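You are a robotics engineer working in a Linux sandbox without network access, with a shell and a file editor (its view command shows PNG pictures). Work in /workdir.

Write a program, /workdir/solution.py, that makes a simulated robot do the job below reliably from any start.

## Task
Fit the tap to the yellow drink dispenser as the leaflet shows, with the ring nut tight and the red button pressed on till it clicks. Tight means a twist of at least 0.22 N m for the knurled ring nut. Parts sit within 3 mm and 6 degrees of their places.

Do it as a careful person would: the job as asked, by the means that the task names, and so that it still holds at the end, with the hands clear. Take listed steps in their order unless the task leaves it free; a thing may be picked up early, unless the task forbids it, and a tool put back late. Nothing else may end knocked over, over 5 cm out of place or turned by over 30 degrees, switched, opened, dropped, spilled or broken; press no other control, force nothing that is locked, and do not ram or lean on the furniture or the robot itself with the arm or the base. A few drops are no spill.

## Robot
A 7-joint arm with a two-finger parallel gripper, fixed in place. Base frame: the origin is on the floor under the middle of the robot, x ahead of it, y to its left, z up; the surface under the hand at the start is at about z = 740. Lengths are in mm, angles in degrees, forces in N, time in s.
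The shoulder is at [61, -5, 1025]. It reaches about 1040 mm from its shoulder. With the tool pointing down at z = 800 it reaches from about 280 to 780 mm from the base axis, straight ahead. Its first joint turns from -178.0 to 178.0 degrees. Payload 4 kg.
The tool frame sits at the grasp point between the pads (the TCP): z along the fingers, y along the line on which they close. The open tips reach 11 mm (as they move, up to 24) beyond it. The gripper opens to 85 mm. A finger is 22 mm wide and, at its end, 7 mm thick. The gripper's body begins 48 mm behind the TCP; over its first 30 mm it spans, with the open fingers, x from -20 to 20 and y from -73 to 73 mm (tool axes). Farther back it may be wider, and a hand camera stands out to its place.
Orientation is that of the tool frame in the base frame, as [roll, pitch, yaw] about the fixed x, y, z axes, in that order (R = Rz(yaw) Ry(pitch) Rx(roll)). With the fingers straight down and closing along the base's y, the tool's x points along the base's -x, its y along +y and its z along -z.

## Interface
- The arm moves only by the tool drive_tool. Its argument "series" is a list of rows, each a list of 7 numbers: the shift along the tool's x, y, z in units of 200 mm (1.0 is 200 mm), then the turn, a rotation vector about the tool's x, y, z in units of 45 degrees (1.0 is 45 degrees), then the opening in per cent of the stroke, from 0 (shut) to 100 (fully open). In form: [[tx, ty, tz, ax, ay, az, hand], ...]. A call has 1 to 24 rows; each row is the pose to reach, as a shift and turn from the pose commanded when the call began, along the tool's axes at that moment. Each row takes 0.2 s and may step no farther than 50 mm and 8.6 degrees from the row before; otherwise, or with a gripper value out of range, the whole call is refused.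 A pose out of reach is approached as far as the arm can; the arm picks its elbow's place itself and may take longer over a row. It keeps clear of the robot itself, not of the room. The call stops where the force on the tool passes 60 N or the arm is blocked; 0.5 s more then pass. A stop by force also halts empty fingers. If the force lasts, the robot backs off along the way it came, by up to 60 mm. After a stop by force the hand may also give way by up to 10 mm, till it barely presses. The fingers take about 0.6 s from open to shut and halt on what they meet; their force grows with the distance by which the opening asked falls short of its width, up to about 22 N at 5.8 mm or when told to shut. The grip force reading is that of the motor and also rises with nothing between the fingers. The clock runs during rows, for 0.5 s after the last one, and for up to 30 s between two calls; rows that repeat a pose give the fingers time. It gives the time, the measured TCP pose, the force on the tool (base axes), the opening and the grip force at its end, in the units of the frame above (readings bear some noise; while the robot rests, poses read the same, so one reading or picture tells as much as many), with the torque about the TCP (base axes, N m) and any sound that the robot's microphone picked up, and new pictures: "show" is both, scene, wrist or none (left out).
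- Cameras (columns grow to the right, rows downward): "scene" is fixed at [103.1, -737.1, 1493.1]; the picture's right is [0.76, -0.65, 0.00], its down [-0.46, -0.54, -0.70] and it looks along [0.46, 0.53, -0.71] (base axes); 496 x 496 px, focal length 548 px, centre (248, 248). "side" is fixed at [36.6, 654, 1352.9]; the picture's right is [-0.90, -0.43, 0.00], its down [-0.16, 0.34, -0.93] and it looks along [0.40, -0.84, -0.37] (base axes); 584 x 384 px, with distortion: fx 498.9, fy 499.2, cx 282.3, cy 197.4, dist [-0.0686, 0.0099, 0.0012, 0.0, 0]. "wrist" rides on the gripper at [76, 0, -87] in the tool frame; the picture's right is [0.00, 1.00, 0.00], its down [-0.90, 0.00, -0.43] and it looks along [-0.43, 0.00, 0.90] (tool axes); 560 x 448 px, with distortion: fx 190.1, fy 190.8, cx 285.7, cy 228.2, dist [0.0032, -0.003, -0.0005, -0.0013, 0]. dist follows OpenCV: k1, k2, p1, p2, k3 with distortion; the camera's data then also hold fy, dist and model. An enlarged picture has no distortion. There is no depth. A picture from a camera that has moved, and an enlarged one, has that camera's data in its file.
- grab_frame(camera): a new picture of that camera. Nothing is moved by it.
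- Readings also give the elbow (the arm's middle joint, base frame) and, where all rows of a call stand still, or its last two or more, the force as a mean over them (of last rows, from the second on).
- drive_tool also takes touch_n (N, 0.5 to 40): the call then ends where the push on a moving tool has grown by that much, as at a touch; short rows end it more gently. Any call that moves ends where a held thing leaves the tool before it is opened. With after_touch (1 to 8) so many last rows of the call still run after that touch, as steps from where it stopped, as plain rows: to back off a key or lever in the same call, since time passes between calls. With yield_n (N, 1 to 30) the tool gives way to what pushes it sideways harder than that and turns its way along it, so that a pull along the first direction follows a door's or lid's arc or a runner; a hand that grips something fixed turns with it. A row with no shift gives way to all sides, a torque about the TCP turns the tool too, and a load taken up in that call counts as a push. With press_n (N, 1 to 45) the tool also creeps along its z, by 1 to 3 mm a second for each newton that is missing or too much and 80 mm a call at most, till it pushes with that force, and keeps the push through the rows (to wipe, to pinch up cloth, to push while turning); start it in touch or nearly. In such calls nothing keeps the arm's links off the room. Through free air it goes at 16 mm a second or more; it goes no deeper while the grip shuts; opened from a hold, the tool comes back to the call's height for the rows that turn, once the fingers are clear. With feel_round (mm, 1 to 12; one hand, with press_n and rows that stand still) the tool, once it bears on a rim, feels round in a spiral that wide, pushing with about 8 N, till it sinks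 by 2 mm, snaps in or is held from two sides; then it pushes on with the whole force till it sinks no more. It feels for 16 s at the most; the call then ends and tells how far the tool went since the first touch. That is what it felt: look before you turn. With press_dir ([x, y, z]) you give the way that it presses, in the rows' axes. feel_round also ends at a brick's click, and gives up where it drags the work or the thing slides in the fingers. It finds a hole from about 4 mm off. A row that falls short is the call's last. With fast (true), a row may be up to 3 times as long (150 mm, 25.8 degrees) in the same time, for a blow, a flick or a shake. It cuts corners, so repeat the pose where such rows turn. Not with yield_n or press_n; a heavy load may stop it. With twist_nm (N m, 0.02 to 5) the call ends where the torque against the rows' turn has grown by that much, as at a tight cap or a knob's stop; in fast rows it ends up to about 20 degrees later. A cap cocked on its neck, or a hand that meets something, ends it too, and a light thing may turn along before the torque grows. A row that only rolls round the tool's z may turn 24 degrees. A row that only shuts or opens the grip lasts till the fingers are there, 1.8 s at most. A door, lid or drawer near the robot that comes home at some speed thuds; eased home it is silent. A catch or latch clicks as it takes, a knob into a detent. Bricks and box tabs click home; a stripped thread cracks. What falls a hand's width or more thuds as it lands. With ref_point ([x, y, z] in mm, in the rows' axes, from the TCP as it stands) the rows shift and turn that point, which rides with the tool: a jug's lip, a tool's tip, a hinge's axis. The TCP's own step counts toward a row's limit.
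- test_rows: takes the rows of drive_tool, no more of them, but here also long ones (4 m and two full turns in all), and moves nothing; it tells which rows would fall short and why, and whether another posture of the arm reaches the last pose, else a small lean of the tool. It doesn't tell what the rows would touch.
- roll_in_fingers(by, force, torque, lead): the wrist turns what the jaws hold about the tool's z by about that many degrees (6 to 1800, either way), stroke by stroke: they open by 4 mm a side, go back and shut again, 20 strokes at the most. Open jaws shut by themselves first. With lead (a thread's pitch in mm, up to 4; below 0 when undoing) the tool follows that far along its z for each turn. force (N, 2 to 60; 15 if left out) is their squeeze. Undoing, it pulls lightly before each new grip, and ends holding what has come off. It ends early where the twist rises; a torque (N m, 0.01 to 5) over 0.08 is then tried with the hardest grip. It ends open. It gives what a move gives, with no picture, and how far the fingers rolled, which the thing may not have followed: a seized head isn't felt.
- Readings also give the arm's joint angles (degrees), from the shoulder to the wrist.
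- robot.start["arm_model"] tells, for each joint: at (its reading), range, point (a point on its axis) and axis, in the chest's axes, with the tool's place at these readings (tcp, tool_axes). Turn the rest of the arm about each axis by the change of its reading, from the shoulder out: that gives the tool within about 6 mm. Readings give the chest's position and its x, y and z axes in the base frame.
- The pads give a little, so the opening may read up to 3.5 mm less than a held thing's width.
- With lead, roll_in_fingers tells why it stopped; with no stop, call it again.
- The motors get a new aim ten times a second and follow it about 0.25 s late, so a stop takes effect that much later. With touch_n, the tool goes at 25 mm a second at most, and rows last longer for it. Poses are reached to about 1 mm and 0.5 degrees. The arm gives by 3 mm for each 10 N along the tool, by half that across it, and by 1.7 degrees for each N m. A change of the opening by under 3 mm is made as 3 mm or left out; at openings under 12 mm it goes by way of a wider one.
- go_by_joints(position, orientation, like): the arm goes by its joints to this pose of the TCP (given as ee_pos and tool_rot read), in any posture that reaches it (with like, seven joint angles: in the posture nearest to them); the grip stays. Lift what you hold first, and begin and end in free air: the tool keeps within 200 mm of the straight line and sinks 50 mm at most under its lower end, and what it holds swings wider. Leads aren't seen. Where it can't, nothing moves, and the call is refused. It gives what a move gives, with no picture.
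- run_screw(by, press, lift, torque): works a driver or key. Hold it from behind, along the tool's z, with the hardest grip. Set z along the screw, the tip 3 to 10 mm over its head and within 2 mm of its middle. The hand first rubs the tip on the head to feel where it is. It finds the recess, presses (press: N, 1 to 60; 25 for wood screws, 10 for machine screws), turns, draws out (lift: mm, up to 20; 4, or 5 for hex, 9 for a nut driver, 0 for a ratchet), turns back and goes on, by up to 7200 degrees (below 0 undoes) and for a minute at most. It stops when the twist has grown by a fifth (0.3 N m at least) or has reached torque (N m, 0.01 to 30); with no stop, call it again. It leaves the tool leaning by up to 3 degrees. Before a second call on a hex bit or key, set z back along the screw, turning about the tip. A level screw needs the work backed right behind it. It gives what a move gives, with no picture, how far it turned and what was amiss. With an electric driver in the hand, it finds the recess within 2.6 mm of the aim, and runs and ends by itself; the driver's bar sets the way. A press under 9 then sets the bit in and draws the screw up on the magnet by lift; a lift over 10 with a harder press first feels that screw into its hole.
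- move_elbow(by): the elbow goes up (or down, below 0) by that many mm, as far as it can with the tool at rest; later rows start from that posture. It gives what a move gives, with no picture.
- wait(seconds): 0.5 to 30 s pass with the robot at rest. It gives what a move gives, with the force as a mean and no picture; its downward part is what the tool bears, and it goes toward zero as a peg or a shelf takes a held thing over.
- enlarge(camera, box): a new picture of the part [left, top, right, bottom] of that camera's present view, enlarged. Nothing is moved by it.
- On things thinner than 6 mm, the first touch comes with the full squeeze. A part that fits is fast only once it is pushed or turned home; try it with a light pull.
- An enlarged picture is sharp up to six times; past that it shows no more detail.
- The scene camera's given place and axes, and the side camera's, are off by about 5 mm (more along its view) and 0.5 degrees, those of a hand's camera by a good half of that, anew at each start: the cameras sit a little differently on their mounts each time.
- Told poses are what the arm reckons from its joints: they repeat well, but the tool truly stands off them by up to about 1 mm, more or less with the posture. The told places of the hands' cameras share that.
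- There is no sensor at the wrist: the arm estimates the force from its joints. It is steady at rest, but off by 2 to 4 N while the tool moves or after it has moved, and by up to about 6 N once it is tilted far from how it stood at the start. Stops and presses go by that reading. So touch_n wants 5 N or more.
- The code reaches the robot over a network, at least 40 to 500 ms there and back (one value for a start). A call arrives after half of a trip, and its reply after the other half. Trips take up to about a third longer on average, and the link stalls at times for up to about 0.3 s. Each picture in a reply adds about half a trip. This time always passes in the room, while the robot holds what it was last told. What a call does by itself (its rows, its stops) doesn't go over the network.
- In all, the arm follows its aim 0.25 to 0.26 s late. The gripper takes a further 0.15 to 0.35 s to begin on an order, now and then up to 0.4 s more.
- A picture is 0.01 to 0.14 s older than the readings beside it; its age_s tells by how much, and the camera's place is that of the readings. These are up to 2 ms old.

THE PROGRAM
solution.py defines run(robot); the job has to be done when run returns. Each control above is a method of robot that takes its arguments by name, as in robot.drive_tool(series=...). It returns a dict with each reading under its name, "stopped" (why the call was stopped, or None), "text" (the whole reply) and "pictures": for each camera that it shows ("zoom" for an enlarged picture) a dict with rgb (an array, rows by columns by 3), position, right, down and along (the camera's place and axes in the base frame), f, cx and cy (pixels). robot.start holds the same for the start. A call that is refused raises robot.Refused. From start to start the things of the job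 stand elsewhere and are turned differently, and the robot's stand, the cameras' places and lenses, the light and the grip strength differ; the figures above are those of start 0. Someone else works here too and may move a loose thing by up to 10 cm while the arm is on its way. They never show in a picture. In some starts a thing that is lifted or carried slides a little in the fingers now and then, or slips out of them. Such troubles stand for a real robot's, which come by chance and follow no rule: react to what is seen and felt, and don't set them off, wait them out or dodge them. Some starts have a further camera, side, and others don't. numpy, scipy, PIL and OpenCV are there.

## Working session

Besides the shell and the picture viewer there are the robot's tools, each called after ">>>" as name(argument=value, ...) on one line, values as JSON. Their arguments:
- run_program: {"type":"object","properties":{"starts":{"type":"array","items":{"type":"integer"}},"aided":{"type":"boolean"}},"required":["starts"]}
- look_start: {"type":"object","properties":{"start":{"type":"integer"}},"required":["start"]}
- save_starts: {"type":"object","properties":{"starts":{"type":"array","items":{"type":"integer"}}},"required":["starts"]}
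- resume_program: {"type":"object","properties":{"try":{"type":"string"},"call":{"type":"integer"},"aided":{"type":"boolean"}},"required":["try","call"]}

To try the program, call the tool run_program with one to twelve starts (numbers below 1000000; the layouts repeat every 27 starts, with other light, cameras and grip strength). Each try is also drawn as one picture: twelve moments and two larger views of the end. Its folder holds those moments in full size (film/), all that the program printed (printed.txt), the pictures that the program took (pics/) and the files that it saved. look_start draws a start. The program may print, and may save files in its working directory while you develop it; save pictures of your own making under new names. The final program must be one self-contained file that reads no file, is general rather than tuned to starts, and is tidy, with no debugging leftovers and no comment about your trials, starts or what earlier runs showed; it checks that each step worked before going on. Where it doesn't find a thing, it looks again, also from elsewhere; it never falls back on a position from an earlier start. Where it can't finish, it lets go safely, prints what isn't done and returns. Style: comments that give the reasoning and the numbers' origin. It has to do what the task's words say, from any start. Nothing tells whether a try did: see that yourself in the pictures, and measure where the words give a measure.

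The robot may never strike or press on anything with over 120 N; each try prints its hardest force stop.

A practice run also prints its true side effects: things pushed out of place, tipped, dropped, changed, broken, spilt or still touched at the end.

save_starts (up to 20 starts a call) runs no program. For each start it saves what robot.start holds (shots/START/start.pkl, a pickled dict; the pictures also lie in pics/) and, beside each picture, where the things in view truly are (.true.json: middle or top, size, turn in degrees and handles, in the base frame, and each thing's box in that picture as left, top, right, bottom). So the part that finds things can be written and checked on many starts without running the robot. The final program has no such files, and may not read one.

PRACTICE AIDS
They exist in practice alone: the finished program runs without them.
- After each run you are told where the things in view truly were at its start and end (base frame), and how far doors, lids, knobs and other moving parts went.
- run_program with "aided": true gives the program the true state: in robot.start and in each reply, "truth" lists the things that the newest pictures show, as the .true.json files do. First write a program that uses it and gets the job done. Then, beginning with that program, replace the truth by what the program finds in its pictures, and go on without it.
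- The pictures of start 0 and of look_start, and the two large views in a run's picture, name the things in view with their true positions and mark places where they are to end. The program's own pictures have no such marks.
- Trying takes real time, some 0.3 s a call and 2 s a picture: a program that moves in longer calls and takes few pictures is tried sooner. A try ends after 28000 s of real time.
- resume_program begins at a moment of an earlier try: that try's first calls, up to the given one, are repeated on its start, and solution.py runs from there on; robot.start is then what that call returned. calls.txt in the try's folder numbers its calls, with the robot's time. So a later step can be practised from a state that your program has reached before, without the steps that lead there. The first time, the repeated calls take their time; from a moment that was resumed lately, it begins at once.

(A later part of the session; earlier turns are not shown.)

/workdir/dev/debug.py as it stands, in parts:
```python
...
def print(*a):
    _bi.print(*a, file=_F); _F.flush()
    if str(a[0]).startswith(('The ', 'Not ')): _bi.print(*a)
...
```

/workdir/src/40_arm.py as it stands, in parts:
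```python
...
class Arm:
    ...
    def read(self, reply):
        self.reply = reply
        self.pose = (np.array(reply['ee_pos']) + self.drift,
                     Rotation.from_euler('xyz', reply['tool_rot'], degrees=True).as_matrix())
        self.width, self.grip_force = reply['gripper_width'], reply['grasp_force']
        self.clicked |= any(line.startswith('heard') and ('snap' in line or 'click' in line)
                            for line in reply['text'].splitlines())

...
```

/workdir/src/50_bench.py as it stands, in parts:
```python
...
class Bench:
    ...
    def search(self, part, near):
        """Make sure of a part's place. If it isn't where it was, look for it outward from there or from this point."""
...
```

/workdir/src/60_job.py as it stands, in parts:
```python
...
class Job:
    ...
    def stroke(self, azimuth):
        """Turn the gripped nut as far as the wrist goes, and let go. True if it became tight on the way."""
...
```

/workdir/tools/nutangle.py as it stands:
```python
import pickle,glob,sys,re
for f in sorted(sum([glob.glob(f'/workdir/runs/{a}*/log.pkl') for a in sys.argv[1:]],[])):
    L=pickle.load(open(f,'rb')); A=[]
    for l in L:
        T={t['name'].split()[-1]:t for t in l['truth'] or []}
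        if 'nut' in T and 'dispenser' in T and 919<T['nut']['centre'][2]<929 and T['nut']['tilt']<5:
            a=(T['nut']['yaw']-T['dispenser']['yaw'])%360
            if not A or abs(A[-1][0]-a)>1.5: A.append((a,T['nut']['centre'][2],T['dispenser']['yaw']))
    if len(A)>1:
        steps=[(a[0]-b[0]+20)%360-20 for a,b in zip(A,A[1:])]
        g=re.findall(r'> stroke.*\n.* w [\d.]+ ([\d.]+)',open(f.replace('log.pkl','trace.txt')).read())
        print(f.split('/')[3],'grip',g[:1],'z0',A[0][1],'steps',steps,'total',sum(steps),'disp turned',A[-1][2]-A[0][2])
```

```bash
cd /workdir; sed -n 352,380p runs/033_start86/trace.txt | cut -c1-200; sed -n 444,480p runs/033_start86/trace.txt | cut -c1-200
```

```text
      #175 drive 2 407.3 [324.0, -572.3, 943.7] [179.9, 0.1, 79.7] F [-0.9, -1.7, -1.2] Tz -0.13 w 48.5 0.0 j7 144.9
      #176 drive 2 408.4 [322.7, -572.4, 943.5] [179.9, 0.1, 79.7] F [0.2, -1.3, -0.5] Tz -0.04 w 48.5 0.2 j7 145.0
      #177 drive 2 411.3 [323.3, -572.2, 944.2] [180.0, -0.2, 79.7] F [-1.8, -2.1, -0.7] Tz -0.02 w 35.5 33.9 j7 145.0
  > stroke ring nut #177
      #178 drive 2 412.6 [323.0, -571.7, 942.9] [180.0, -0.2, 79.7] F [-1.2, -1.4, 4.7] Tz -0.04 w 35.5 33.3 j7 145.0
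      #179 drive 2 413.8 [322.8, -572.1, 942.9] [179.9, -0.1, 76.2] F [-0.7, -0.8, 4.6] Tz 0.0 w 35.5 33.8 j7 141.7
      #180 drive 3 415.1 [323.1, -571.8, 942.9] [-179.9, 0.0, 59.9] F [0.6, -1.0, 2.7] Tz 0.03 w 35.5 33.6 j7 126.5
      #181 drive 3 416.6 [323.0, -571.8, 942.8] [180.0, 0.0, 43.9] F [0.8, -2.1, 4.7] Tz 0.05 w 35.5 33.6 j7 111.9
      #182 drive 3 418.0 [322.9, -571.7, 942.7] [-180.0, -0.1, 27.9] F [-1.0, -0.4, 4.1] Tz 0.09 w 35.5 33.3 j7 97.1
      #183 drive 3 419.4 [322.9, -571.7, 942.7] [-179.9, -0.1, 11.9] F [0.7, -2.6, 5.9] Tz -0.02 w 35.5 33.4 j7 83.4
      #184 drive 3 420.8 [322.9, -571.7, 942.6] [-179.7, 0.0, -3.8] F [0.4, 0.5, 6.3] Tz -0.1 w 35.5 33.5 j7 68.8
      #185 drive 3 422.3 [322.9, -571.6, 942.5] [-179.6, 0.2, -20.2] F [-1.5, -3.2, 4.9] Tz 0.02 w 35.5 33.6 j7 53.5
      #186 drive 3 423.7 [322.9, -571.6, 942.4] [-179.6, 0.2, -35.9] F [-0.8, -0.9, 4.2] Tz 0.08 w 35.5 33.6 j7 38.9
      #187 drive 3 425.2 [322.8, -571.6, 942.2] [-179.6, 0.2, -51.9] F [-0.2, -0.7, 5.9] Tz 0.03 w 35.5 33.3 j7 24.1
      #188 drive 3 426.5 [322.8, -571.5, 942.1] [-179.6, 0.1, -68.1] F [-1.9, 0.6, 4.8] Tz 0.02 w 35.5 33.4 j7 9.1
      #189 drive 3 427.9 [322.9, -571.4, 942.0] [-179.7, 0.0, -83.8] F [-2.3, -0.4, 3.6] Tz 0.01 w 35.5 33.3 j7 -5.5
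      #190 drive 3 429.3 [323.0, -571.4, 941.9] [-179.8, 0.1, -99.9] F [-1.9, -1.4, 3.4] Tz -0.13 w 35.5 33.5 j7 -20.6
      #191 drive 3 430.7 [323.1, -571.4, 941.8] [-179.9, 0.1, -115.9] F [0.5, 0.1, 3.7] Tz 0.06 w 35.5 33.8 j7 -35.6
      #192 drive 3 432.1 [323.2, -571.4, 941.7] [-179.9, 0.0, -131.8] F [-1.4, -3.3, 4.6] Tz 0.04 w 35.5 33.6 j7 -50.6
      #193 drive 3 433.5 [323.4, -571.6, 941.6] [-180.0, -0.1, -148.2] F [1.4, -1.9, 4.7] Tz 0.02 w 35.5 33.7 j7 -65.3
      #194 drive 3 434.9 [323.4, -571.8, 941.6] [179.8, 0.0, -164.0] F [-1.8, -3.0, 4.7] Tz 0.05 w 35.5 33.3 j7 -80.4
      #195 drive 3 436.2 [323.4, -571.9, 941.5] [179.8, 0.0, 179.8] F [-1.0, -2.1, 3.2] Tz -0.02 w 35.5 33.3 j7 -95.6
      #196 drive 3 437.7 [323.4, -572.0, 941.5] [179.6, -0.1, 163.9] F [-0.6, -0.3, 3.2] Tz 0.0 w 35.5 33.3 j7 -110.9
      #197 drive 3 439.0 [323.4, -572.1, 941.4] [179.6, -0.3, 148.2] F [-0.3, -1.4, 5.0] Tz 0.01 w 35.5 33.8 j7 -126.0
      #198 drive 2 440.2 [323.2, -572.0, 941.3] [179.6, -0.3, 148.2] F [-0.1, -2.3, -3.3] Tz -0.03 w 35.5 33.4 j7 -126.0
      #199 drive 2 443.0 [323.6, -571.9, 940.3] [179.6, -0.3, 148.2] F [2.2, -2.0, 0.3] Tz -0.07 w 48.5 0.1 j7 -125.9
  < stroke False
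      #200 drive 20 447.8 [322.9, -571.8, 942.8] [-180.0, 0.6, -49.7] F [-0.2, -2.2, -1.9] Tz -0.1 w 48.5 0.1 j7 25.2
      #201 drive 17 452.0 [323.5, -571.9, 943.2] [-179.9, 0.0, 79.7] F [0.2, -2.5, -0.7] Tz -0.11 w 48.5 0.2 j7 144.8
      #257 drive 20 538.5 [322.5, -572.2, 943.6] [-179.8, -0.1, -49.9] F [2.9, -2.5, -1.7] Tz -0.1 w 48.5 0.1 j7 26.2
      #258 drive 17 542.7 [322.9, -572.7, 943.7] [180.0, -0.1, 79.5] F [-0.5, -2.7, -1.7] Tz -0.14 w 48.5 0.2 j7 145.5
  > measure_stub  #259
    fit 56 stub 0.58 [ 322.43 -571.58  940.1 ] tilt 0.0 yaw -89.0
  < measure_stub True [ 322.43 -571.58  940.1 ] -89.0 
      #260 drive 2 544.6 [322.0, -573.1, 943.6] [180.0, -0.1, 79.5] F [-1.2, -1.7, -1.1] Tz -0.03 w 48.5 0.0 j7 145.6
      #261 drive 2 546.0 [323.2, -572.7, 943.5] [180.0, -0.1, 79.5] F [0.3, -2.6, 0.7] Tz -0.11 w 48.5 0.0 j7 145.5
      #262 drive 2 547.1 [323.0, -572.7, 943.4] [-180.0, -0.1, 80.0] F [0.5, -2.2, 0.3] Tz -0.12 w 48.5 0.1 j7 145.9
      #263 drive 2 548.4 [322.4, -571.7, 944.4] [-180.0, -0.1, 80.0] F [0.0, -1.6, -0.3] Tz -0.15 w 48.5 0.1 j7 146.0
      #264 drive 2 550.0 [322.6, -571.8, 944.2] [179.9, -0.1, 80.0] F [0.9, -3.6, -0.8] Tz -0.14 w 34.8 34.3 j7 146.0
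  > stroke ring nut #264
      #265 drive 2 551.2 [322.6, -571.8, 944.1] [-180.0, -0.1, 79.6] F [1.1, -1.9, 7.4] Tz -0.21 w 34.8 34.1 j7 145.5
      #266 drive 2 552.4 [322.6, -571.8, 944.1] [-179.8, 0.0, 75.6] F [0.3, 0.3, 8.4] Tz -0.13 w 34.8 33.8 j7 141.8
      #267 drive 3 553.8 [322.6, -571.7, 943.9] [179.9, 0.2, 59.7] F [0.9, -0.9, 7.8] Tz -0.06 w 34.8 33.9 j7 127.1
      #268 drive 3 555.1 [322.5, -572.0, 943.9] [179.9, 0.1, 43.7] F [1.3, -1.6, 11.0] Tz -0.17 w 34.8 33.7 j7 112.3
      #269 drive 3 556.7 [322.4, -571.9, 943.8] [179.7, 0.0, 27.6] F [1.5, -1.0, 7.9] Tz -0.16 w 34.8 33.6 j7 97.5
      #270 drive 3 558.0 [322.4, -571.9, 943.7] [179.5, -0.1, 11.8] F [-1.3, -1.2, 8.8] Tz -0.15 w 34.8 33.9 j7 82.9
      #271 drive 3 559.5 [322.4, -571.9, 943.6] [179.5, -0.1, -4.2] F [1.9, 1.5, 8.7] Tz -0.18 w 34.8 34.1 j7 68.1
      #272 drive 3 561.0 [322.5, -571.9, 943.5] [179.6, -0.1, -20.2] F [0.6, -0.2, 6.8] Tz -0.05 w 34.8 33.5 j7 53.1
      #273 drive 3 562.3 [322.5, -571.9, 943.4] [179.6, -0.2, -36.3] F [-1.5, -1.2, 6.6] Tz -0.08 w 34.8 33.9 j7 38.2
      #274 drive 3 563.7 [322.4, -572.0, 943.3] [179.6, -0.4, -52.1] F [0.9, -0.2, 8.8] Tz -0.08 w 34.8 34.0 j7 24.2
      #275 drive 3 565.2 [322.4, -572.0, 943.2] [179.8, -0.5, -68.4] F [0.8, -1.6, 5.0] Tz -0.08 w 34.8 34.0 j7 9.1
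      #276 drive 3 566.6 [322.4, -572.1, 943.0] [179.9, -0.4, -84.2] F [0.6, -0.5, 5.4] Tz -0.04 w 34.8 34.1 j7 -5.7
      #277 drive 3 568.1 [322.4, -572.1, 942.9] [179.9, -0.3, -100.5] F [-0.1, 0.6, 4.1] Tz -0.07 w 34.8 34.0 j7 -20.9
      #278 drive 3 569.4 [322.4, -572.1, 942.8] [-180.0, -0.3, -116.2] F [0.8, -1.1, 5.8] Tz -0.06 w 34.8 34.4 j7 -35.6
      #279 drive 3 570.9 [322.4, -572.1, 942.8] [-180.0, -0.1, -132.3] F [-1.1, -2.2, 6.2] Tz -0.05 w 34.8 33.7 j7 -50.7
      #280 drive 3 572.3 [322.4, -572.1, 942.7] [-180.0, -0.1, -147.8] F [-0.4, -2.1, 8.4] Tz 0.02 w 34.8 34.0 j7 -64.7
      #281 drive 3 573.7 [321.8, -572.5, 942.2] [-179.7, 0.0, -163.6] F [-1.8, 0.0, 7.7] Tz 0.16 w 34.8 33.9 j7 -79.4
      #282 drive 2 574.9 [321.8, -572.4, 942.1] [-179.7, -0.2, -167.6] F [-1.4, 0.3, 6.0] Tz 0.37 w 35.1 33.4 j7 -83.3
      #283 drive 2 576.1 [321.5, -572.2, 942.0] [-179.6, 0.1, -171.6] F [0.4, -2.0, 5.1] Tz 0.29 w 35.1 33.9 j7 -86.8
      #284 drive 2 577.3 [321.8, -572.1, 941.8] [-179.8, 0.0, -175.9] F [-1.2, 2.2, 5.7] Tz 0.47 w 35.1 33.6 j7 -91.1
      #285 drive 2 579.2 [321.8, -572.0, 941.8] [-179.9, 0.0, -175.9] F [0.2, -1.3, -1.6] Tz 0.08 w 35.1 33.4 j7 -91.0
      #286 drive 2 581.6 [322.3, -572.6, 943.0] [-179.8, 0.0, -175.9] F [0.3, -1.8, -1.3] Tz -0.14 w 48.1 0.0 j7 -91.2
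  < stroke True
  < tighten True
  > on_stub ring nut #286
      #287 drive 5 583.4 [322.0, -572.0, 995.3] [-179.8, 0.0, -175.9] F [0.1, -0.5, -0.1] Tz -0.16 w 48.1 0.1 j7 -94.0
```

```bash
cd /workdir; python tools/nutangle.py 02 03 | cut -c1-150
```

```text
024_start27 grip ['23.2'] z0 926.0 steps [290.0, 289.0, 297.0, 216.0] total 1092.0 disp turned -3.0
024_start34 grip ['33.5'] z0 926.0 steps [290.0, 291.0, 294.0, 216.0] total 1091.0 disp turned 0.0
024_start39 grip ['30.0'] z0 926.0 steps [298.0, 288.0, 306.0, 200.0] total 1092.0 disp turned 0.0
025_start37 grip ['21.6'] z0 926.0 steps [292.0, 291.0, 290.0, 218.0] total 1091.0 disp turned -2.0
025_start40 grip ['37.7'] z0 926.0 steps [291.0, 294.0, 297.0, 213.0] total 1095.0 disp turned -2.0
026_start36 grip ['23.1'] z0 926.0 steps [292.0, 293.0, 290.0, 218.0] total 1093.0 disp turned 0.0
026_start37 grip ['21.5'] z0 926.0 steps [294.0, 290.0, 288.0, 223.0] total 1095.0 disp turned -11.0
026_start38 grip ['32.8'] z0 926.0 steps [293.0, 292.0, 288.0, 220.0] total 1093.0 disp turned -1.0
027_start41 grip ['35.8'] z0 926.0 steps [292.0, 291.0, 292.0, 218.0] total 1093.0 disp turned -1.0
029_start30 grip ['35.3'] z0 926.0 steps [291.0, 294.0, 292.0, 213.0] total 1090.0 disp turned 0.0
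029_start31 grip ['21.5'] z0 926.0 steps [295.0, 298.0, 300.0, 196.0] total 1089.0 disp turned 0.0
032_start56 grip ['41.4'] z0 926.0 steps [298.0, 293.0, 291.0, 205.0] total 1087.0 disp turned -1.0
032_start58 grip ['27.6'] z0 926.0 steps [291.0, 291.0, 293.0, 216.0] total 1091.0 disp turned 0.0
032_start61 grip ['40.8'] z0 926.0 steps [291.0, 291.0, 294.0, 215.0] total 1091.0 disp turned 0.0
032_start62 grip ['38.0'] z0 926.0 steps [299.0, 294.0, 292.0, 210.0] total 1095.0 disp turned -2.0
032_start63 grip ['23.5'] z0 926.0 steps [294.0, 293.0, 294.0, 210.0] total 1091.0 disp turned 0.0
032_start64 grip ['24.6'] z0 926.0 steps [290.0, 295.0, 291.0, 214.0] total 1090.0 disp turned 0.0
032_start65 grip ['40.5'] z0 926.0 steps [290.0, 292.0, 296.0, 215.0] total 1093.0 disp turned -2.0
032_start66 grip ['43.4'] z0 926.0 steps [294.0, 290.0, 294.0, 215.0] total 1093.0 disp turned -1.0
032_start67 grip ['39.7'] z0 926.0 steps [291.0, 295.0, 292.0, 214.0] total 1092.0 disp turned 1.0
032_start68 grip ['36.4'] z0 926.0 steps [293.0, 293.0, 295.0, 211.0] total 1092.0 disp turned 0.0
032_start84 grip ['44.5'] z0 926.0 steps [290.0, 293.0, 296.0, 214.0] total 1093.0 disp turned -1.0
033_start60 grip ['33.9'] z0 926.0 steps [299.0, 297.0, 293.0, 199.0] total 1088.0 disp turned 0.0
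033_start81 grip ['27.8'] z0 926.0 steps [289.0, 296.0, 300.0, 206.0] total 1091.0 disp turned 0.0
033_start82 grip ['38.6'] z0 926.0 steps [292.0, 292.0, 291.0, 217.0] total 1092.0 disp turned 0.0
033_start83 grip ['30.5'] z0 926.0 steps [293.0, 291.0, 291.0, 218.0] total 1093.0 disp turned -2.0
033_start85 grip ['24.2'] z0 926.0 steps [296.0, 300.0, 295.0, 202.0] total 1093.0 disp turned -3.0
033_start86 grip ['33.3'] z0 926.0 steps [293.0, 292.0, 291.0, 236.0] total 1112.0 disp turned -18.0
```

```bash
cd /workdir; cat > dev/t29.py <<'EOF'
import re,glob,numpy as np
np.set_printoptions(suppress=True,precision=2,linewidth=220)
R={}
for f in sorted(glob.glob('runs/03[23]*/trace.txt')+glob.glob('runs/02[4-9]*/trace.txt')):
    T=open(f).read(); S=[]
    for m in re.finditer(r'> stroke.*?\n(.*?)  < stroke (\w+)',T,re.S):
        rows=re.findall(r'drive (\d+) [\d.]+ \[.*?\] \[.*?, .*?, (.*?)\] F \[.*?, .*?, (.*?)\] Tz (\S+)',m.group(1))
        rows=np.array(rows,float)[1:-2]
        if not len(rows): continue
        cmd=-np.cumsum(np.where(rows[:,0]==2,4,16))
        S.append(np.c_[rows[:,3],(rows[:,1]-cmd),rows[:,2],rows[:,0]])
    if len(S)==4:
        c=S[0][3,1]
        for s in S: s[:,1]=((s[:,1]-c+180)%360-180)/1.7
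        R[f]=S
E={k:[] for k in ('all','12','8','20')}
for f,S in R.items():
    A=np.vstack(S); t=(A[:,0]+A[:,1])/2
    n=len(t)-1
    while A[n,3]==2: n-=1
    free=t[:n-1]
    print(f[5:17],'stroke medians Tz',np.array([np.median(s[:12,0]) for s in S]),'lag',np.array([np.median(s[:12,1]) for s in S]),'end',t[n-2:]-np.median(free[-12:]),'F %.0f'%A[-3:,2].mean())
    for i in range(20,len(free)):
        E['all'].append(free[i]-np.median(free[:i]))
        for k in (8,12,20): E[str(k)].append(free[i]-np.median(free[i-k:i]))
for k,v in E.items(): print(k,np.std(v),np.percentile(v,[0.5,2,98,99.5]))
EOF
python dev/t29.py
```

```text
024_start27/ stroke medians Tz [ 0.07 -0.01  0.03 -0.04] lag [ 0.   -0.06  0.06  0.  ] end [0.08 0.   0.16 0.2 ] F 6
024_start34/ stroke medians Tz [-0.15 -0.1  -0.1  -0.17] lag [ 0.   -0.06 -0.12 -0.18] end [0.02 0.1  0.28 0.33 0.27 0.17 0.31 0.33] F 8
024_start39/ stroke medians Tz [0.23 0.25 0.24 0.26] lag [ 0.06 -0.06  0.06  0.03] end [0.05 0.03 0.21 0.39 0.39] F 8
025_start37/ stroke medians Tz [-0.03  0.01 -0.01 -0.02] lag [ 0.12  0.03 -0.03  0.12] end [ 0.01 -0.03  0.3   0.39  0.17  0.31  0.22  0.04] F 4
025_start40/ stroke medians Tz [-0.12 -0.17 -0.21 -0.15] lag [0.12 0.21 0.12 0.15] end [0.01 0.06 0.46 0.25 0.24 0.29 0.34 0.36] F 6
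026_start36/ stroke medians Tz [-0.03 -0.09 -0.03 -0.1 ] lag [ 0.   -0.09 -0.06  0.  ] end [ 0.06 -0.03  0.2   0.35  0.27  0.54] F 11
026_start38/ stroke medians Tz [0.01 0.04 0.04 0.01] lag [-0.06 -0.12 -0.12 -0.15] end [-0.01 -0.02  0.34  0.37  0.43] F 10
027_start41/ stroke medians Tz [-0.02 -0.06 -0.04 -0.06] lag [0.06 0.15 0.12 0.  ] end [0.02 0.12 0.3  0.42 0.54] F 7
029_start30/ stroke medians Tz [0.1  0.1  0.14 0.06] lag [0.12 0.06 0.06 0.06] end [0.05 0.06 0.19 0.31 0.29 0.4 ] F 9
029_start31/ stroke medians Tz [0.17 0.17 0.12 0.12] lag [0.   0.09 0.06 0.12] end [-0.08  0.03  0.19  0.19  0.34  0.41] F 7
032_start56/ stroke medians Tz [0.18 0.2  0.17 0.14] lag [-0.06 -0.09 -0.06  0.09] end [ 0.01 -0.06  0.23  0.3   0.3 ] F 11
032_start58/ stroke medians Tz [-0.04 -0.06 -0.06 -0.04] lag [-0.06 -0.03 -0.21  0.  ] end [-0.03  0.08  0.32  0.2   0.26  0.02  0.31  0.44] F 5
032_start61/ stroke medians Tz [0.04 0.04 0.04 0.06] lag [-0.09 -0.24 -0.21 -0.06] end [ 0.04 -0.03  0.29  0.28  0.18  0.18  0.07  0.29] F 10
032_start62/ stroke medians Tz [0.24 0.21 0.16 0.2 ] lag [0.   0.12 0.   0.06] end [0.11 0.04 0.29 0.36 0.34] F 11
032_start63/ stroke medians Tz [ 0.05 -0.01 -0.07 -0.03] lag [0.03 0.12 0.12 0.03] end [ 0.06 -0.05  0.2   0.33  0.39] F 6
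032_start64/ stroke medians Tz [-0.07 -0.08 -0.08 -0.04] lag [0.   0.06 0.03 0.09] end [0.01 0.03 0.21 0.32 0.28 0.44] F 4
032_start65/ stroke medians Tz [ 0.02  0.02 -0.04 -0.06] lag [0.06 0.03 0.18 0.12] end [-0.03  0.01  0.32  0.42  0.48] F 10
032_start66/ stroke medians Tz [0.06 0.07 0.06 0.03] lag [-0.06 -0.29 -0.26 -0.29] end [-0.09  0.15  0.36  0.45  0.42] F 9
032_start67/ stroke medians Tz [0.25 0.17 0.15 0.13] lag [0.06 0.18 0.18 0.21] end [0.08 0.06 0.17 0.15 0.24 0.32 0.29] F 9
032_start68/ stroke medians Tz [-0.15 -0.17 -0.07 -0.12] lag [0.09 0.06 0.12 0.06] end [-0.01  0.07  0.29  0.38  0.58] F 3
032_start84/ stroke medians Tz [ 0.04  0.06 -0.01  0.03] lag [-0.06 -0.06 -0.15 -0.12] end [0.03 0.13 0.32 0.44 0.14 0.37 0.38] F 10
033_start60/ stroke medians Tz [0.05 0.02 0.04 0.04] lag [-0.06  0.   -0.12 -0.12] end [-0.03 -0.    0.26  0.36  0.32] F 12
033_start81/ stroke medians Tz [0.08 0.07 0.1  0.12] lag [0.03 0.15 0.06 0.12] end [-0.04  0.07  0.14  0.29  0.42] F 7
033_start82/ stroke medians Tz [-0.11 -0.07 -0.11 -0.11] lag [-0.06 -0.12 -0.18 -0.26] end [ 0.   -0.02  0.35  0.38  0.46] F 11
033_start83/ stroke medians Tz [0.1  0.09 0.1  0.06] lag [ 0.09 -0.09  0.   -0.06] end [0.   0.13 0.36 0.39 0.45] F 10
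033_start85/ stroke medians Tz [-0.06 -0.03 -0.03 -0.02] lag [-0.09 -0.18 -0.12  0.  ] end [-0.04 -0.1   0.21  0.15  0.1   0.05 -0.05  0.22  0.28  0.26  0.36] F 4
033_start86/ stroke medians Tz [ 0.02 -0.06 -0.03 -0.08] lag [ 0.06  0.    0.   -0.12] end [0.02 0.2  0.33 0.43 0.39 0.4 ] F 6
all 0.06059715830619913 [-0.15 -0.13  0.12  0.15]
12 0.059783312587431955 [-0.15 -0.13  0.12  0.16]
8 0.059496344973087374 [-0.15 -0.12  0.12  0.17]
20 0.060249478839064806 [-0.15 -0.12  0.12  0.16]
```

```bash
cd /workdir; for s in 82 85 86; do echo == $s; grep -n "< pick False" runs/033_start$s/trace.txt; n=$(grep -n "< pick False" runs/033_start$s/trace.txt | head -1 | cut -d: -f1); sed -n "$((n-32)),$((n+22))p" runs/033_start$s/trace.txt | cut -c1-210; done
```

```text
== 82
85:  < pick False
  > pick seal #38
  > search seal  #38
  > confirm seal  #38
      #39 drive 11 88.5 [30.7, -505.5, 1040.1] [-180.0, -0.1, 167.2] F [-2.3, -0.8, -0.7] Tz -0.19 w 85.2 0.0 j7 -89.4
      #41 drive 14 92.7 [83.9, -589.8, 1040.9] [179.8, 0.0, -103.0] F [-1.4, -0.1, 0.7] Tz -0.03 w 85.2 0.1 j7 -13.2
    spot [16, 17] seal 0.95@0[  99 -520  752]
  < confirm True [  99.36 -520.3   748.17] axis [0. 0. 1.]
  < search None [  99.36 -520.3   748.17] axis [0. 0. 1.]
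  > choose_grasp seal #42
  < choose_grasp [  99.36 -520.3   772.07] polar [93.16  0.   -0.  ] pitch 0
  > hover seal #42
      #43 drive 17 101.7 [99.6, -520.5, 1028.6] [179.5, -0.1, 7.4] F [-2.3, -0.4, 1.0] Tz -0.19 w 48.0 0.0 j7 86.0
      #44 drive 20 108.8 [99.2, -520.7, 873.6] [179.7, -0.1, 7.4] F [-0.8, -1.3, 1.6] Tz -0.19 w 48.0 0.1 j7 82.7
      #45 drive 7 111.7 [99.3, -520.7, 827.6] [179.7, -0.1, 7.4] F [-2.1, 0.1, 1.1] Tz -0.19 w 48.0 0.0 j7 81.7
  < hover True
    spot [18] spout 0.92@0[ 138 -567  758]
    spot [18] button 0.91@0[ 167 -611  760]
    fit 19 seal 0.91 [  99.6  -520.27  748.2 ] tilt 0.0 yaw 0.0
    fit 19 seal 0.46 [  96.44 -520.18  740.2 ] tilt 0.0 yaw 0.0
    fit 19 seal 0.29 [ 102.03 -526.5   748.2 ] tilt 0.0 yaw 0.0
    fit 19 seal 0.31 [ 100.13 -520.56  740.2 ] tilt 0.0 yaw 0.0
  > choose_grasp seal #47
  < choose_grasp [  99.6  -520.27  772.1 ] polar [93.14  0.   -0.  ] pitch 0
  > take seal #47
      #48 drive 3 118.8 [98.9, -521.4, 781.0] [179.7, 0.0, 7.4] F [-2.5, -0.2, -0.4] Tz -0.17 w 48.0 0.0 j7 80.8
      #49 drive 2 120.1 [99.4, -520.7, 781.1] [179.6, -0.1, 7.4] F [-3.5, -1.2, -1.0] Tz -0.21 w 48.0 0.0 j7 80.7
      #50 drive 2 121.4 [99.4, -520.8, 781.2] [-179.7, 0.3, 7.4] F [-3.0, 0.2, -0.8] Tz -0.22 w 48.0 0.1 j7 80.6
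      #51 drive 2 122.7 [100.2, -520.7, 780.0] [-179.9, -0.2, 7.4] F [-2.5, -1.3, -0.5] Tz -0.14 w 48.0 0.0 j7 80.9
      #52 drive 4 124.5 [99.2, -519.4, 771.6] [180.0, -0.1, 7.7] F [-2.6, -1.5, 0.2] Tz -0.22 w 48.0 0.1 j7 80.9
      #53 drive 2 126.3 [99.3, -519.8, 772.3] [179.9, -0.1, 7.7] F [-3.4, 0.2, 2.4] Tz -0.25 w 26.8 17.1 j7 80.9
      #54 drive 2 127.8 [98.9, -520.5, 772.3] [180.0, -0.2, 7.7] F [-2.5, -0.5, -0.1] Tz -0.37 w 48.0 0.1 j7 81.0
  < take False
  < pick False
  > pick seal #54
  > search seal  #54
  > confirm seal  #54
      #55 drive 20 132.7 [60.8, -512.7, 1035.0] [-179.7, -0.2, -104.3] F [-1.0, -0.8, -0.2] Tz -0.24 w 84.8 0.0 j7 -11.9
      #56 drive 13 136.1 [31.6, -504.4, 1040.3] [-179.8, -0.1, 167.3] F [-2.0, -1.3, 0.3] Tz -0.13 w 84.8 0.1 j7 -89.7
      #58 drive 14 140.3 [84.8, -588.2, 1040.7] [180.0, 0.1, -102.5] F [-2.0, 0.8, 0.2] Tz -0.16 w 84.8 0.0 j7 -12.9
    spot [20, 21] seal 0.96@0[  99 -520  752]
  < confirm True [  99.29 -519.63  748.17] axis [0. 0. 1.]
  < search None [  99.29 -519.63  748.17] axis [0. 0. 1.]
  > choose_grasp seal #59
  < choose_grasp [  99.29 -519.63  772.07] polar [-86.83   0.    -0.  ] pitch 0
  > hover seal #59
      #60 drive 12 148.4 [100.0, -519.4, 1028.1] [-179.8, 0.2, -172.1] F [-1.9, -0.7, -0.1] Tz -0.19 w 48.0 0.0 j7 -78.4
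      #61 drive 20 155.5 [99.7, -519.6, 873.1] [-179.8, 0.2, -172.1] F [-1.8, -0.3, 0.7] Tz -0.05 w 48.0 0.1 j7 -75.5
      #62 drive 7 158.4 [100.2, -519.2, 827.0] [-179.9, 0.2, -172.1] F [-2.0, -1.2, 1.1] Tz -0.08 w 48.0 0.1 j7 -74.1
  < hover True
    spot [22] button 0.45@0[ 156 -606  752]
    spot [22] button 0.45@0[ 156 -606  752]
    fit 23 seal 0.85 [  99.35 -519.54  748.2 ] tilt 0.0 yaw 0.0
    fit 23 seal 0.48 [ 102.3  -518.64  740.2 ] tilt 0.0 yaw 0.0
    fit 23 seal 0.85 [  99.36 -519.53  748.2 ] tilt 0.0 yaw 0.0
    fit 23 seal 0.48 [ 102.3  -518.61  740.2 ] tilt 0.0 yaw 0.0
== 85
558:  < pick False
    fit 58 stem 0.53 [ 340.73 -500.43  946.25] tilt 0.0 yaw -79.3
  < on_stub [-0.09 -1.68  1.2 ] 0.0
  < fit_part None
  > fit_part button valve stem #296
  > pick button #296
  > search button  #296
  > confirm button  #296
      #297 drive 13 571.9 [155.6, -632.8, 1040.7] [179.9, 0.0, -160.2] F [-0.9, 0.1, -0.6] Tz -0.12 w 85.3 0.2 j7 -69.6
      #299 drive 14 576.2 [228.4, -618.5, 1040.4] [179.9, 0.1, -70.0] F [-0.7, -1.2, -1.3] Tz -0.11 w 85.3 0.1 j7 12.0
    spot [60, 61] button 0.90@0[ 224 -626  760]
  < confirm True [ 224.49 -626.03  748.54] axis [0. 0. 1.]
  < search None [ 224.49 -626.03  748.54] axis [0. 0. 1.]
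  > choose_grasp button #300
  < choose_grasp [ 224.49 -626.03  780.54] polar [90.27  0.   -0.  ] pitch 0
  > hover button #300
      #301 drive 14 584.7 [224.2, -626.5, 1028.1] [-180.0, 0.1, 15.1] F [1.1, -1.9, -1.3] Tz -0.1 w 39.7 0.1 j7 95.0
      #302 drive 20 591.8 [224.7, -626.0, 873.2] [-180.0, 0.1, 15.1] F [-1.2, -2.0, -0.6] Tz 0.01 w 39.7 0.0 j7 99.2
      #303 drive 6 594.4 [224.4, -626.1, 834.9] [-180.0, 0.1, 15.1] F [1.1, -1.7, -1.6] Tz -0.22 w 39.7 0.0 j7 99.7
  < hover True
    spot [62] holder 0.27@0[ 231 -651  757]
    fit 63 button 0.91 [ 224.35 -626.07  748.5 ] tilt 0.0 yaw 0.0
    fit 63 button 0.72 [ 221.15 -626.49  740.5 ] tilt 0.0 yaw 0.0
    fit 63 button 0.38 [ 217.35 -626.85  748.5 ] tilt 0.0 yaw 0.0
    fit 63 button 0.72 [ 221.16 -626.49  740.5 ] tilt 0.0 yaw 0.0
  > choose_grasp button #305
  < choose_grasp [ 224.35 -626.07  780.5 ] polar [90.28  0.   -0.  ] pitch 0
  > take button #305
      #306 drive 2 600.5 [223.4, -626.3, 795.8] [-180.0, 0.1, 15.1] F [-0.4, -0.4, -0.2] Tz 0.04 w 39.7 0.1 j7 100.2
      #307 drive 7 602.8 [223.9, -625.8, 780.2] [-180.0, 0.1, 15.1] F [-0.5, -1.8, 0.4] Tz -0.03 w 39.7 0.1 j7 101.1
      #308 drive 2 604.8 [223.8, -625.9, 780.4] [-180.0, 0.1, 15.1] F [-0.5, -1.8, 0.4] Tz -0.03 w 0.0 19.6 j7 101.1
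      #309 drive 2 606.7 [223.8, -625.9, 780.4] [-180.0, 0.1, 15.1] F [-0.6, -1.8, 0.3] Tz -0.05 w 38.9 0.0 j7 101.1
  < take False
  < pick False
  > pick button #309
  > search button  #309
  > confirm button  #309
      #310 drive 20 611.6 [180.3, -631.7, 1036.1] [-179.7, 0.0, -96.8] F [-1.0, 0.0, -1.9] Tz -0.16 w 85.3 0.1 j7 -9.7
      #311 drive 10 614.5 [155.2, -633.4, 1040.4] [180.0, 0.0, -160.1] F [1.3, -2.3, -0.3] Tz -0.04 w 85.3 0.1 j7 -69.6
      #313 drive 14 618.7 [227.6, -618.5, 1041.5] [179.8, 0.1, -70.2] F [0.7, -2.7, 0.4] Tz -0.09 w 85.3 0.1 j7 11.6
  < confirm False
      #315 drive 9 622.2 [181.9, -628.4, 1040.7] [-179.9, 0.0, -115.2] F [-0.4, 0.2, -2.1] Tz -0.22 w 84.7 0.0 j7 -28.0
    spot [66] button 0.91@0[ 174 -602  760] 0.89@180[ 174 -602  760] 0.43@90[ 174 -604  754]
  > confirm button  #316
      #317 drive 11 631.3 [104.6, -609.2, 1040.5] [-179.9, 0.1, -173.6] F [0.0, -0.8, -1.3] Tz -0.09 w 85.3 0.1 j7 -73.1
      #319 drive 9 634.6 [128.6, -637.1, 1041.3] [179.8, 0.0, -128.7] F [-0.2, -0.6, -0.7] Tz -0.09 w 85.3 0.1 j7 -36.6
      #321 drive 9 637.8 [174.5, -630.5, 1041.0] [-179.9, -0.1, -83.7] F [-1.5, -1.2, -1.3] Tz -0.22 w 85.3 0.0 j7 3.2
    spot [67, 68, 69] button 0.89@0[ 175 -602  760] 0.81@178[ 175 -602  757] 0.75@180[ 174 -602  760]
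  < confirm True [ 174.69 -601.63  748.54] axis [0. 0. 1.]
  < search None [ 174.69 -601.63  748.54] axis [0. 0. 1.]
  > choose_grasp button #322
  < choose_grasp [ 174.69 -601.63  780.54] polar [-93.3   0.   -0. ] pitch 0
  > hover button #322
      #323 drive 14 655.3 [175.0, -602.0, 1028.7] [-179.9, -0.1, -172.3] F [-0.7, -2.3, -2.5] Tz -0.13 w 38.9 0.1 j7 -77.9
      #324 drive 20 662.5 [174.6, -602.1, 874.2] [-179.9, 0.0, -172.3] F [-0.2, 0.1, -0.5] Tz 0.14 w 38.9 0.1 j7 -71.0
      #325 drive 6 665.1 [174.2, -601.9, 835.2] [180.0, -0.1, -172.3] F [-0.1, -0.7, 0.7] Tz -0.05 w 38.9 0.1 j7 -69.8
== 86
75:  < pick False
  > pick seal #34
  > search seal  #34
  > confirm seal  #34
      #35 drive 9 72.5 [41.0, -566.8, 1039.3] [-180.0, 0.2, 160.8] F [-0.7, -1.6, 0.2] Tz -0.02 w 85.1 0.1 j7 -90.9
      #37 drive 14 76.6 [83.5, -639.6, 1039.7] [179.9, 0.2, -109.2] F [-0.8, -3.5, -0.2] Tz 0.02 w 85.1 0.1 j7 -15.7
    spot [15, 16] seal 0.88@0[ 107 -590  752]
  < confirm True [ 106.61 -589.54  748.1 ] axis [0. 0. 1.]
  < search None [ 106.61 -589.54  748.1 ] axis [0. 0. 1.]
  > choose_grasp seal #38
  < choose_grasp [ 106.61 -589.54  772.  ] polar [92.99  0.   -0.  ] pitch 0
  > hover seal #38
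      #39 drive 18 86.0 [107.5, -589.1, 1028.0] [179.8, 0.0, 7.4] F [0.0, -2.4, -0.7] Tz -0.01 w 48.5 0.0 j7 94.3
      #40 drive 20 93.0 [107.9, -589.0, 872.8] [179.9, 0.0, 7.4] F [-0.7, -0.9, 0.6] Tz 0.09 w 48.5 0.0 j7 95.4
      #41 drive 7 95.9 [107.2, -588.7, 826.5] [179.9, 0.0, 7.4] F [0.1, -2.9, 0.0] Tz -0.02 w 48.5 0.0 j7 95.5
  < hover True
    spot [17] spout 0.90@0[ 143 -638  758]
    spot [17] button 0.86@0[ 192 -677  760]
    fit 18 seal 0.85 [ 107.45 -589.07  748.1 ] tilt 0.0 yaw 0.0
    fit 18 seal 0.38 [ 104.43 -588.89  740.1 ] tilt 0.0 yaw 0.0
    fit 18 seal 0.85 [ 107.45 -589.07  748.1 ] tilt 0.0 yaw 0.0
    fit 18 seal 0.24 [ 107.86 -588.56  740.1 ] tilt 0.0 yaw 0.0
  > choose_grasp seal #43
  < choose_grasp [ 107.45 -589.07  772.  ] polar [92.9  0.  -0. ] pitch 0
  > take seal #43
      #44 drive 3 102.8 [107.4, -588.8, 780.2] [179.9, 0.0, 7.4] F [-0.6, -1.9, -0.4] Tz 0.1 w 48.5 0.0 j7 95.7
      #45 drive 2 104.0 [107.4, -588.9, 780.5] [179.8, 0.0, 7.4] F [-0.6, -2.0, -0.3] Tz 0.09 w 48.5 0.1 j7 95.7
      #46 drive 2 105.2 [107.1, -589.8, 780.8] [-179.7, 0.1, 7.4] F [-1.4, -1.5, -0.4] Tz 0.01 w 48.5 0.1 j7 95.6
      #47 drive 2 106.4 [107.1, -589.8, 780.8] [-179.7, 0.1, 7.4] F [-1.1, -1.6, -0.6] Tz 0.0 w 48.5 0.0 j7 95.6
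      #48 drive 4 107.9 [106.3, -589.7, 771.9] [179.8, 0.0, 7.4] F [-1.3, -1.5, 0.0] Tz 0.03 w 48.5 0.2 j7 95.8
      #49 drive 2 109.5 [106.3, -589.6, 771.8] [179.8, 0.0, 7.4] F [-1.2, -1.4, 0.0] Tz 0.02 w 31.2 0.0 j7 95.8
      #50 drive 2 111.1 [106.3, -589.6, 771.9] [179.8, 0.0, 7.4] F [-1.2, -1.5, 0.1] Tz 0.03 w 48.5 0.0 j7 95.8
  < take False
  < pick False
  > pick seal #50
  > search seal  #50
  > confirm seal  #50
      #51 drive 20 116.2 [68.3, -577.0, 1034.3] [-179.9, 0.1, -108.2] F [0.3, -2.1, -2.9] Tz -0.06 w 85.1 0.1 j7 -8.5
      #52 drive 13 119.6 [39.3, -566.0, 1039.4] [179.9, 0.4, 160.5] F [1.2, -2.1, -1.1] Tz 0.06 w 85.1 0.2 j7 -88.8
      #54 drive 14 123.6 [82.9, -639.9, 1039.6] [-179.7, -0.1, -109.2] F [0.6, -1.0, -1.9] Tz 0.01 w 85.1 0.1 j7 -14.4
  < confirm False
      #56 drive 9 127.0 [42.7, -619.0, 1040.2] [-179.7, 0.1, -154.2] F [-1.1, -1.1, -1.4] Tz -0.07 w 85.1 0.0 j7 -51.9
    spot [21] seal 0.90@0[  57 -633  752] 0.86@20[  58 -632  750] 0.72@40[  57 -632  754]
  > confirm seal  #57
      #58 drive 9 146.3 [-11.6, -612.6, 1039.7] [-179.9, 0.0, 163.9] F [0.4, -2.3, -1.8] Tz -0.1 w 85.1 0.0 j7 -86.1
      #60 drive 9 149.3 [-2.5, -637.3, 1039.2] [180.0, -0.1, -151.0] F [-0.1, -2.2, -1.5] Tz 0.07 w 85.1 0.0 j7 -47.2
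      #62 drive 9 152.4 [38.2, -639.6, 1039.8] [-179.7, 0.0, -105.8] F [0.9, -0.6, -0.8] Tz -0.04 w 85.1 0.0 j7 -6.9
    spot [22, 23, 24] seal 0.89@0[  57 -633  752] 0.80@5[  57 -632  752] 0.71@17[  57 -632  752]
  < confirm True [  56.66 -632.5   748.1 ] axis [0. 0. 1.]
  < search None [  56.66 -632.5   748.1 ] axis [0. 0. 1.]
  > choose_grasp seal #63
  < choose_grasp [  56.66 -632.5   772.  ] polar [90.31  0.   -0.  ] pitch 0
  > hover seal #63
      #64 drive 16 185.1 [55.5, -631.9, 1027.9] [-180.0, -0.1, 0.3] F [-1.1, -1.8, -1.7] Tz 0.07 w 48.5 0.1 j7 95.4
      #65 drive 20 192.1 [56.2, -632.1, 873.1] [-180.0, -0.1, 0.2] F [-0.6, -0.6, 0.8] Tz 0.24 w 48.5 0.0 j7 97.5
      #66 drive 7 194.9 [55.8, -632.3, 826.5] [-180.0, -0.1, 0.2] F [1.2, -1.7, -0.1] Tz 0.05 w 48.5 0.0 j7 98.0
```

```bash
cd /workdir; python - <<'EOF'
import re,glob
for f in sorted(glob.glob('runs/03[23]*/trace.txt')+glob.glob('runs/02[4-9]*/trace.txt')):
    T=open(f).read()
    m=re.search(r'> fit_part seal.*?< fit_part',T,re.S)
    if not m: continue
    w=[(a,b) for a,b in re.findall(r' w ([\d.]+) ([\d.]+)',m.group(0)) if float(a)<40]
    out=[]
    for a,b in w:
        if not out or abs(float(a)-float(out[-1][0]))>.5: out.append((a,b))
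    print(f[5:17],' '.join('%s/%s'%o for o in out))
EOF
```

```text
024_start27/ 32.8/3.9 35.6/9.1
024_start34/ 32.4/3.7 35.6/11.6
024_start39/ 32.4/2.6 34.7/9.0
025_start36/ 32.9/2.8 31.5/0.1 32.9/3.8 35.6/8.9
025_start37/ 32.3/3.0 33.3/4.5 31.5/0.1 32.7/3.1 35.6/9.3
025_start40/ 32.8/3.8 31.5/0.1 32.4/3.0 34.8/15.9
026_start29/ 32.1/3.7 31.5/0.1 32.1/0.0 33.3/4.0 32.7/3.1 35.1/13.1
026_start36/ 32.9/2.6 31.5/0.1 32.9/3.6 34.7/8.6
026_start37/ 32.3/2.5 31.5/0.1 32.7/2.6 35.3/8.8
026_start38/ 32.3/3.4 31.5/0.1 32.3/3.6 35.5/14.3
027_start28/ 0.0/25.3 32.9/3.5 35.5/14.4
027_start41/ 0.0/29.5 32.8/4.5 36.0/18.0
029_start30/ 32.4/3.5 35.1/19.6
029_start31/ 32.9/2.9 35.6/9.7
032_start56/ 32.3/2.5 34.6/10.5
032_start58/ 32.8/3.3 35.5/10.9
032_start60/ 0.0/25.4 33.1/4.9 36.1/19.3
032_start61/ 32.5/3.5 35.6/17.1
032_start62/ 32.4/3.6 36.0/17.6
032_start63/ 33.1/2.7 35.0/6.3
032_start64/ 32.0/0.1 32.8/3.1 35.3/10.6
032_start65/ 32.3/3.3 34.7/12.7
032_start66/ 32.4/3.8 36.0/25.6
032_start67/ 32.5/4.4 31.1/0.0 32.5/3.5 35.3/12.3
032_start68/ 32.8/4.1 36.0/14.1
032_start84/ 32.3/3.7 35.4/14.3
033_start60/ 32.9/4.0 35.6/18.8
033_start81/ 33.2/2.5 35.7/10.1
033_start82/ 26.8/17.1 32.4/3.5 34.8/11.7
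033_start83/ 32.4/2.6 34.8/12.6
033_start85/ 33.6/3.4 32.5/4.0 35.7/14.3
033_start86/ 31.2/0.0 32.5/2.7 34.8/11.1
```

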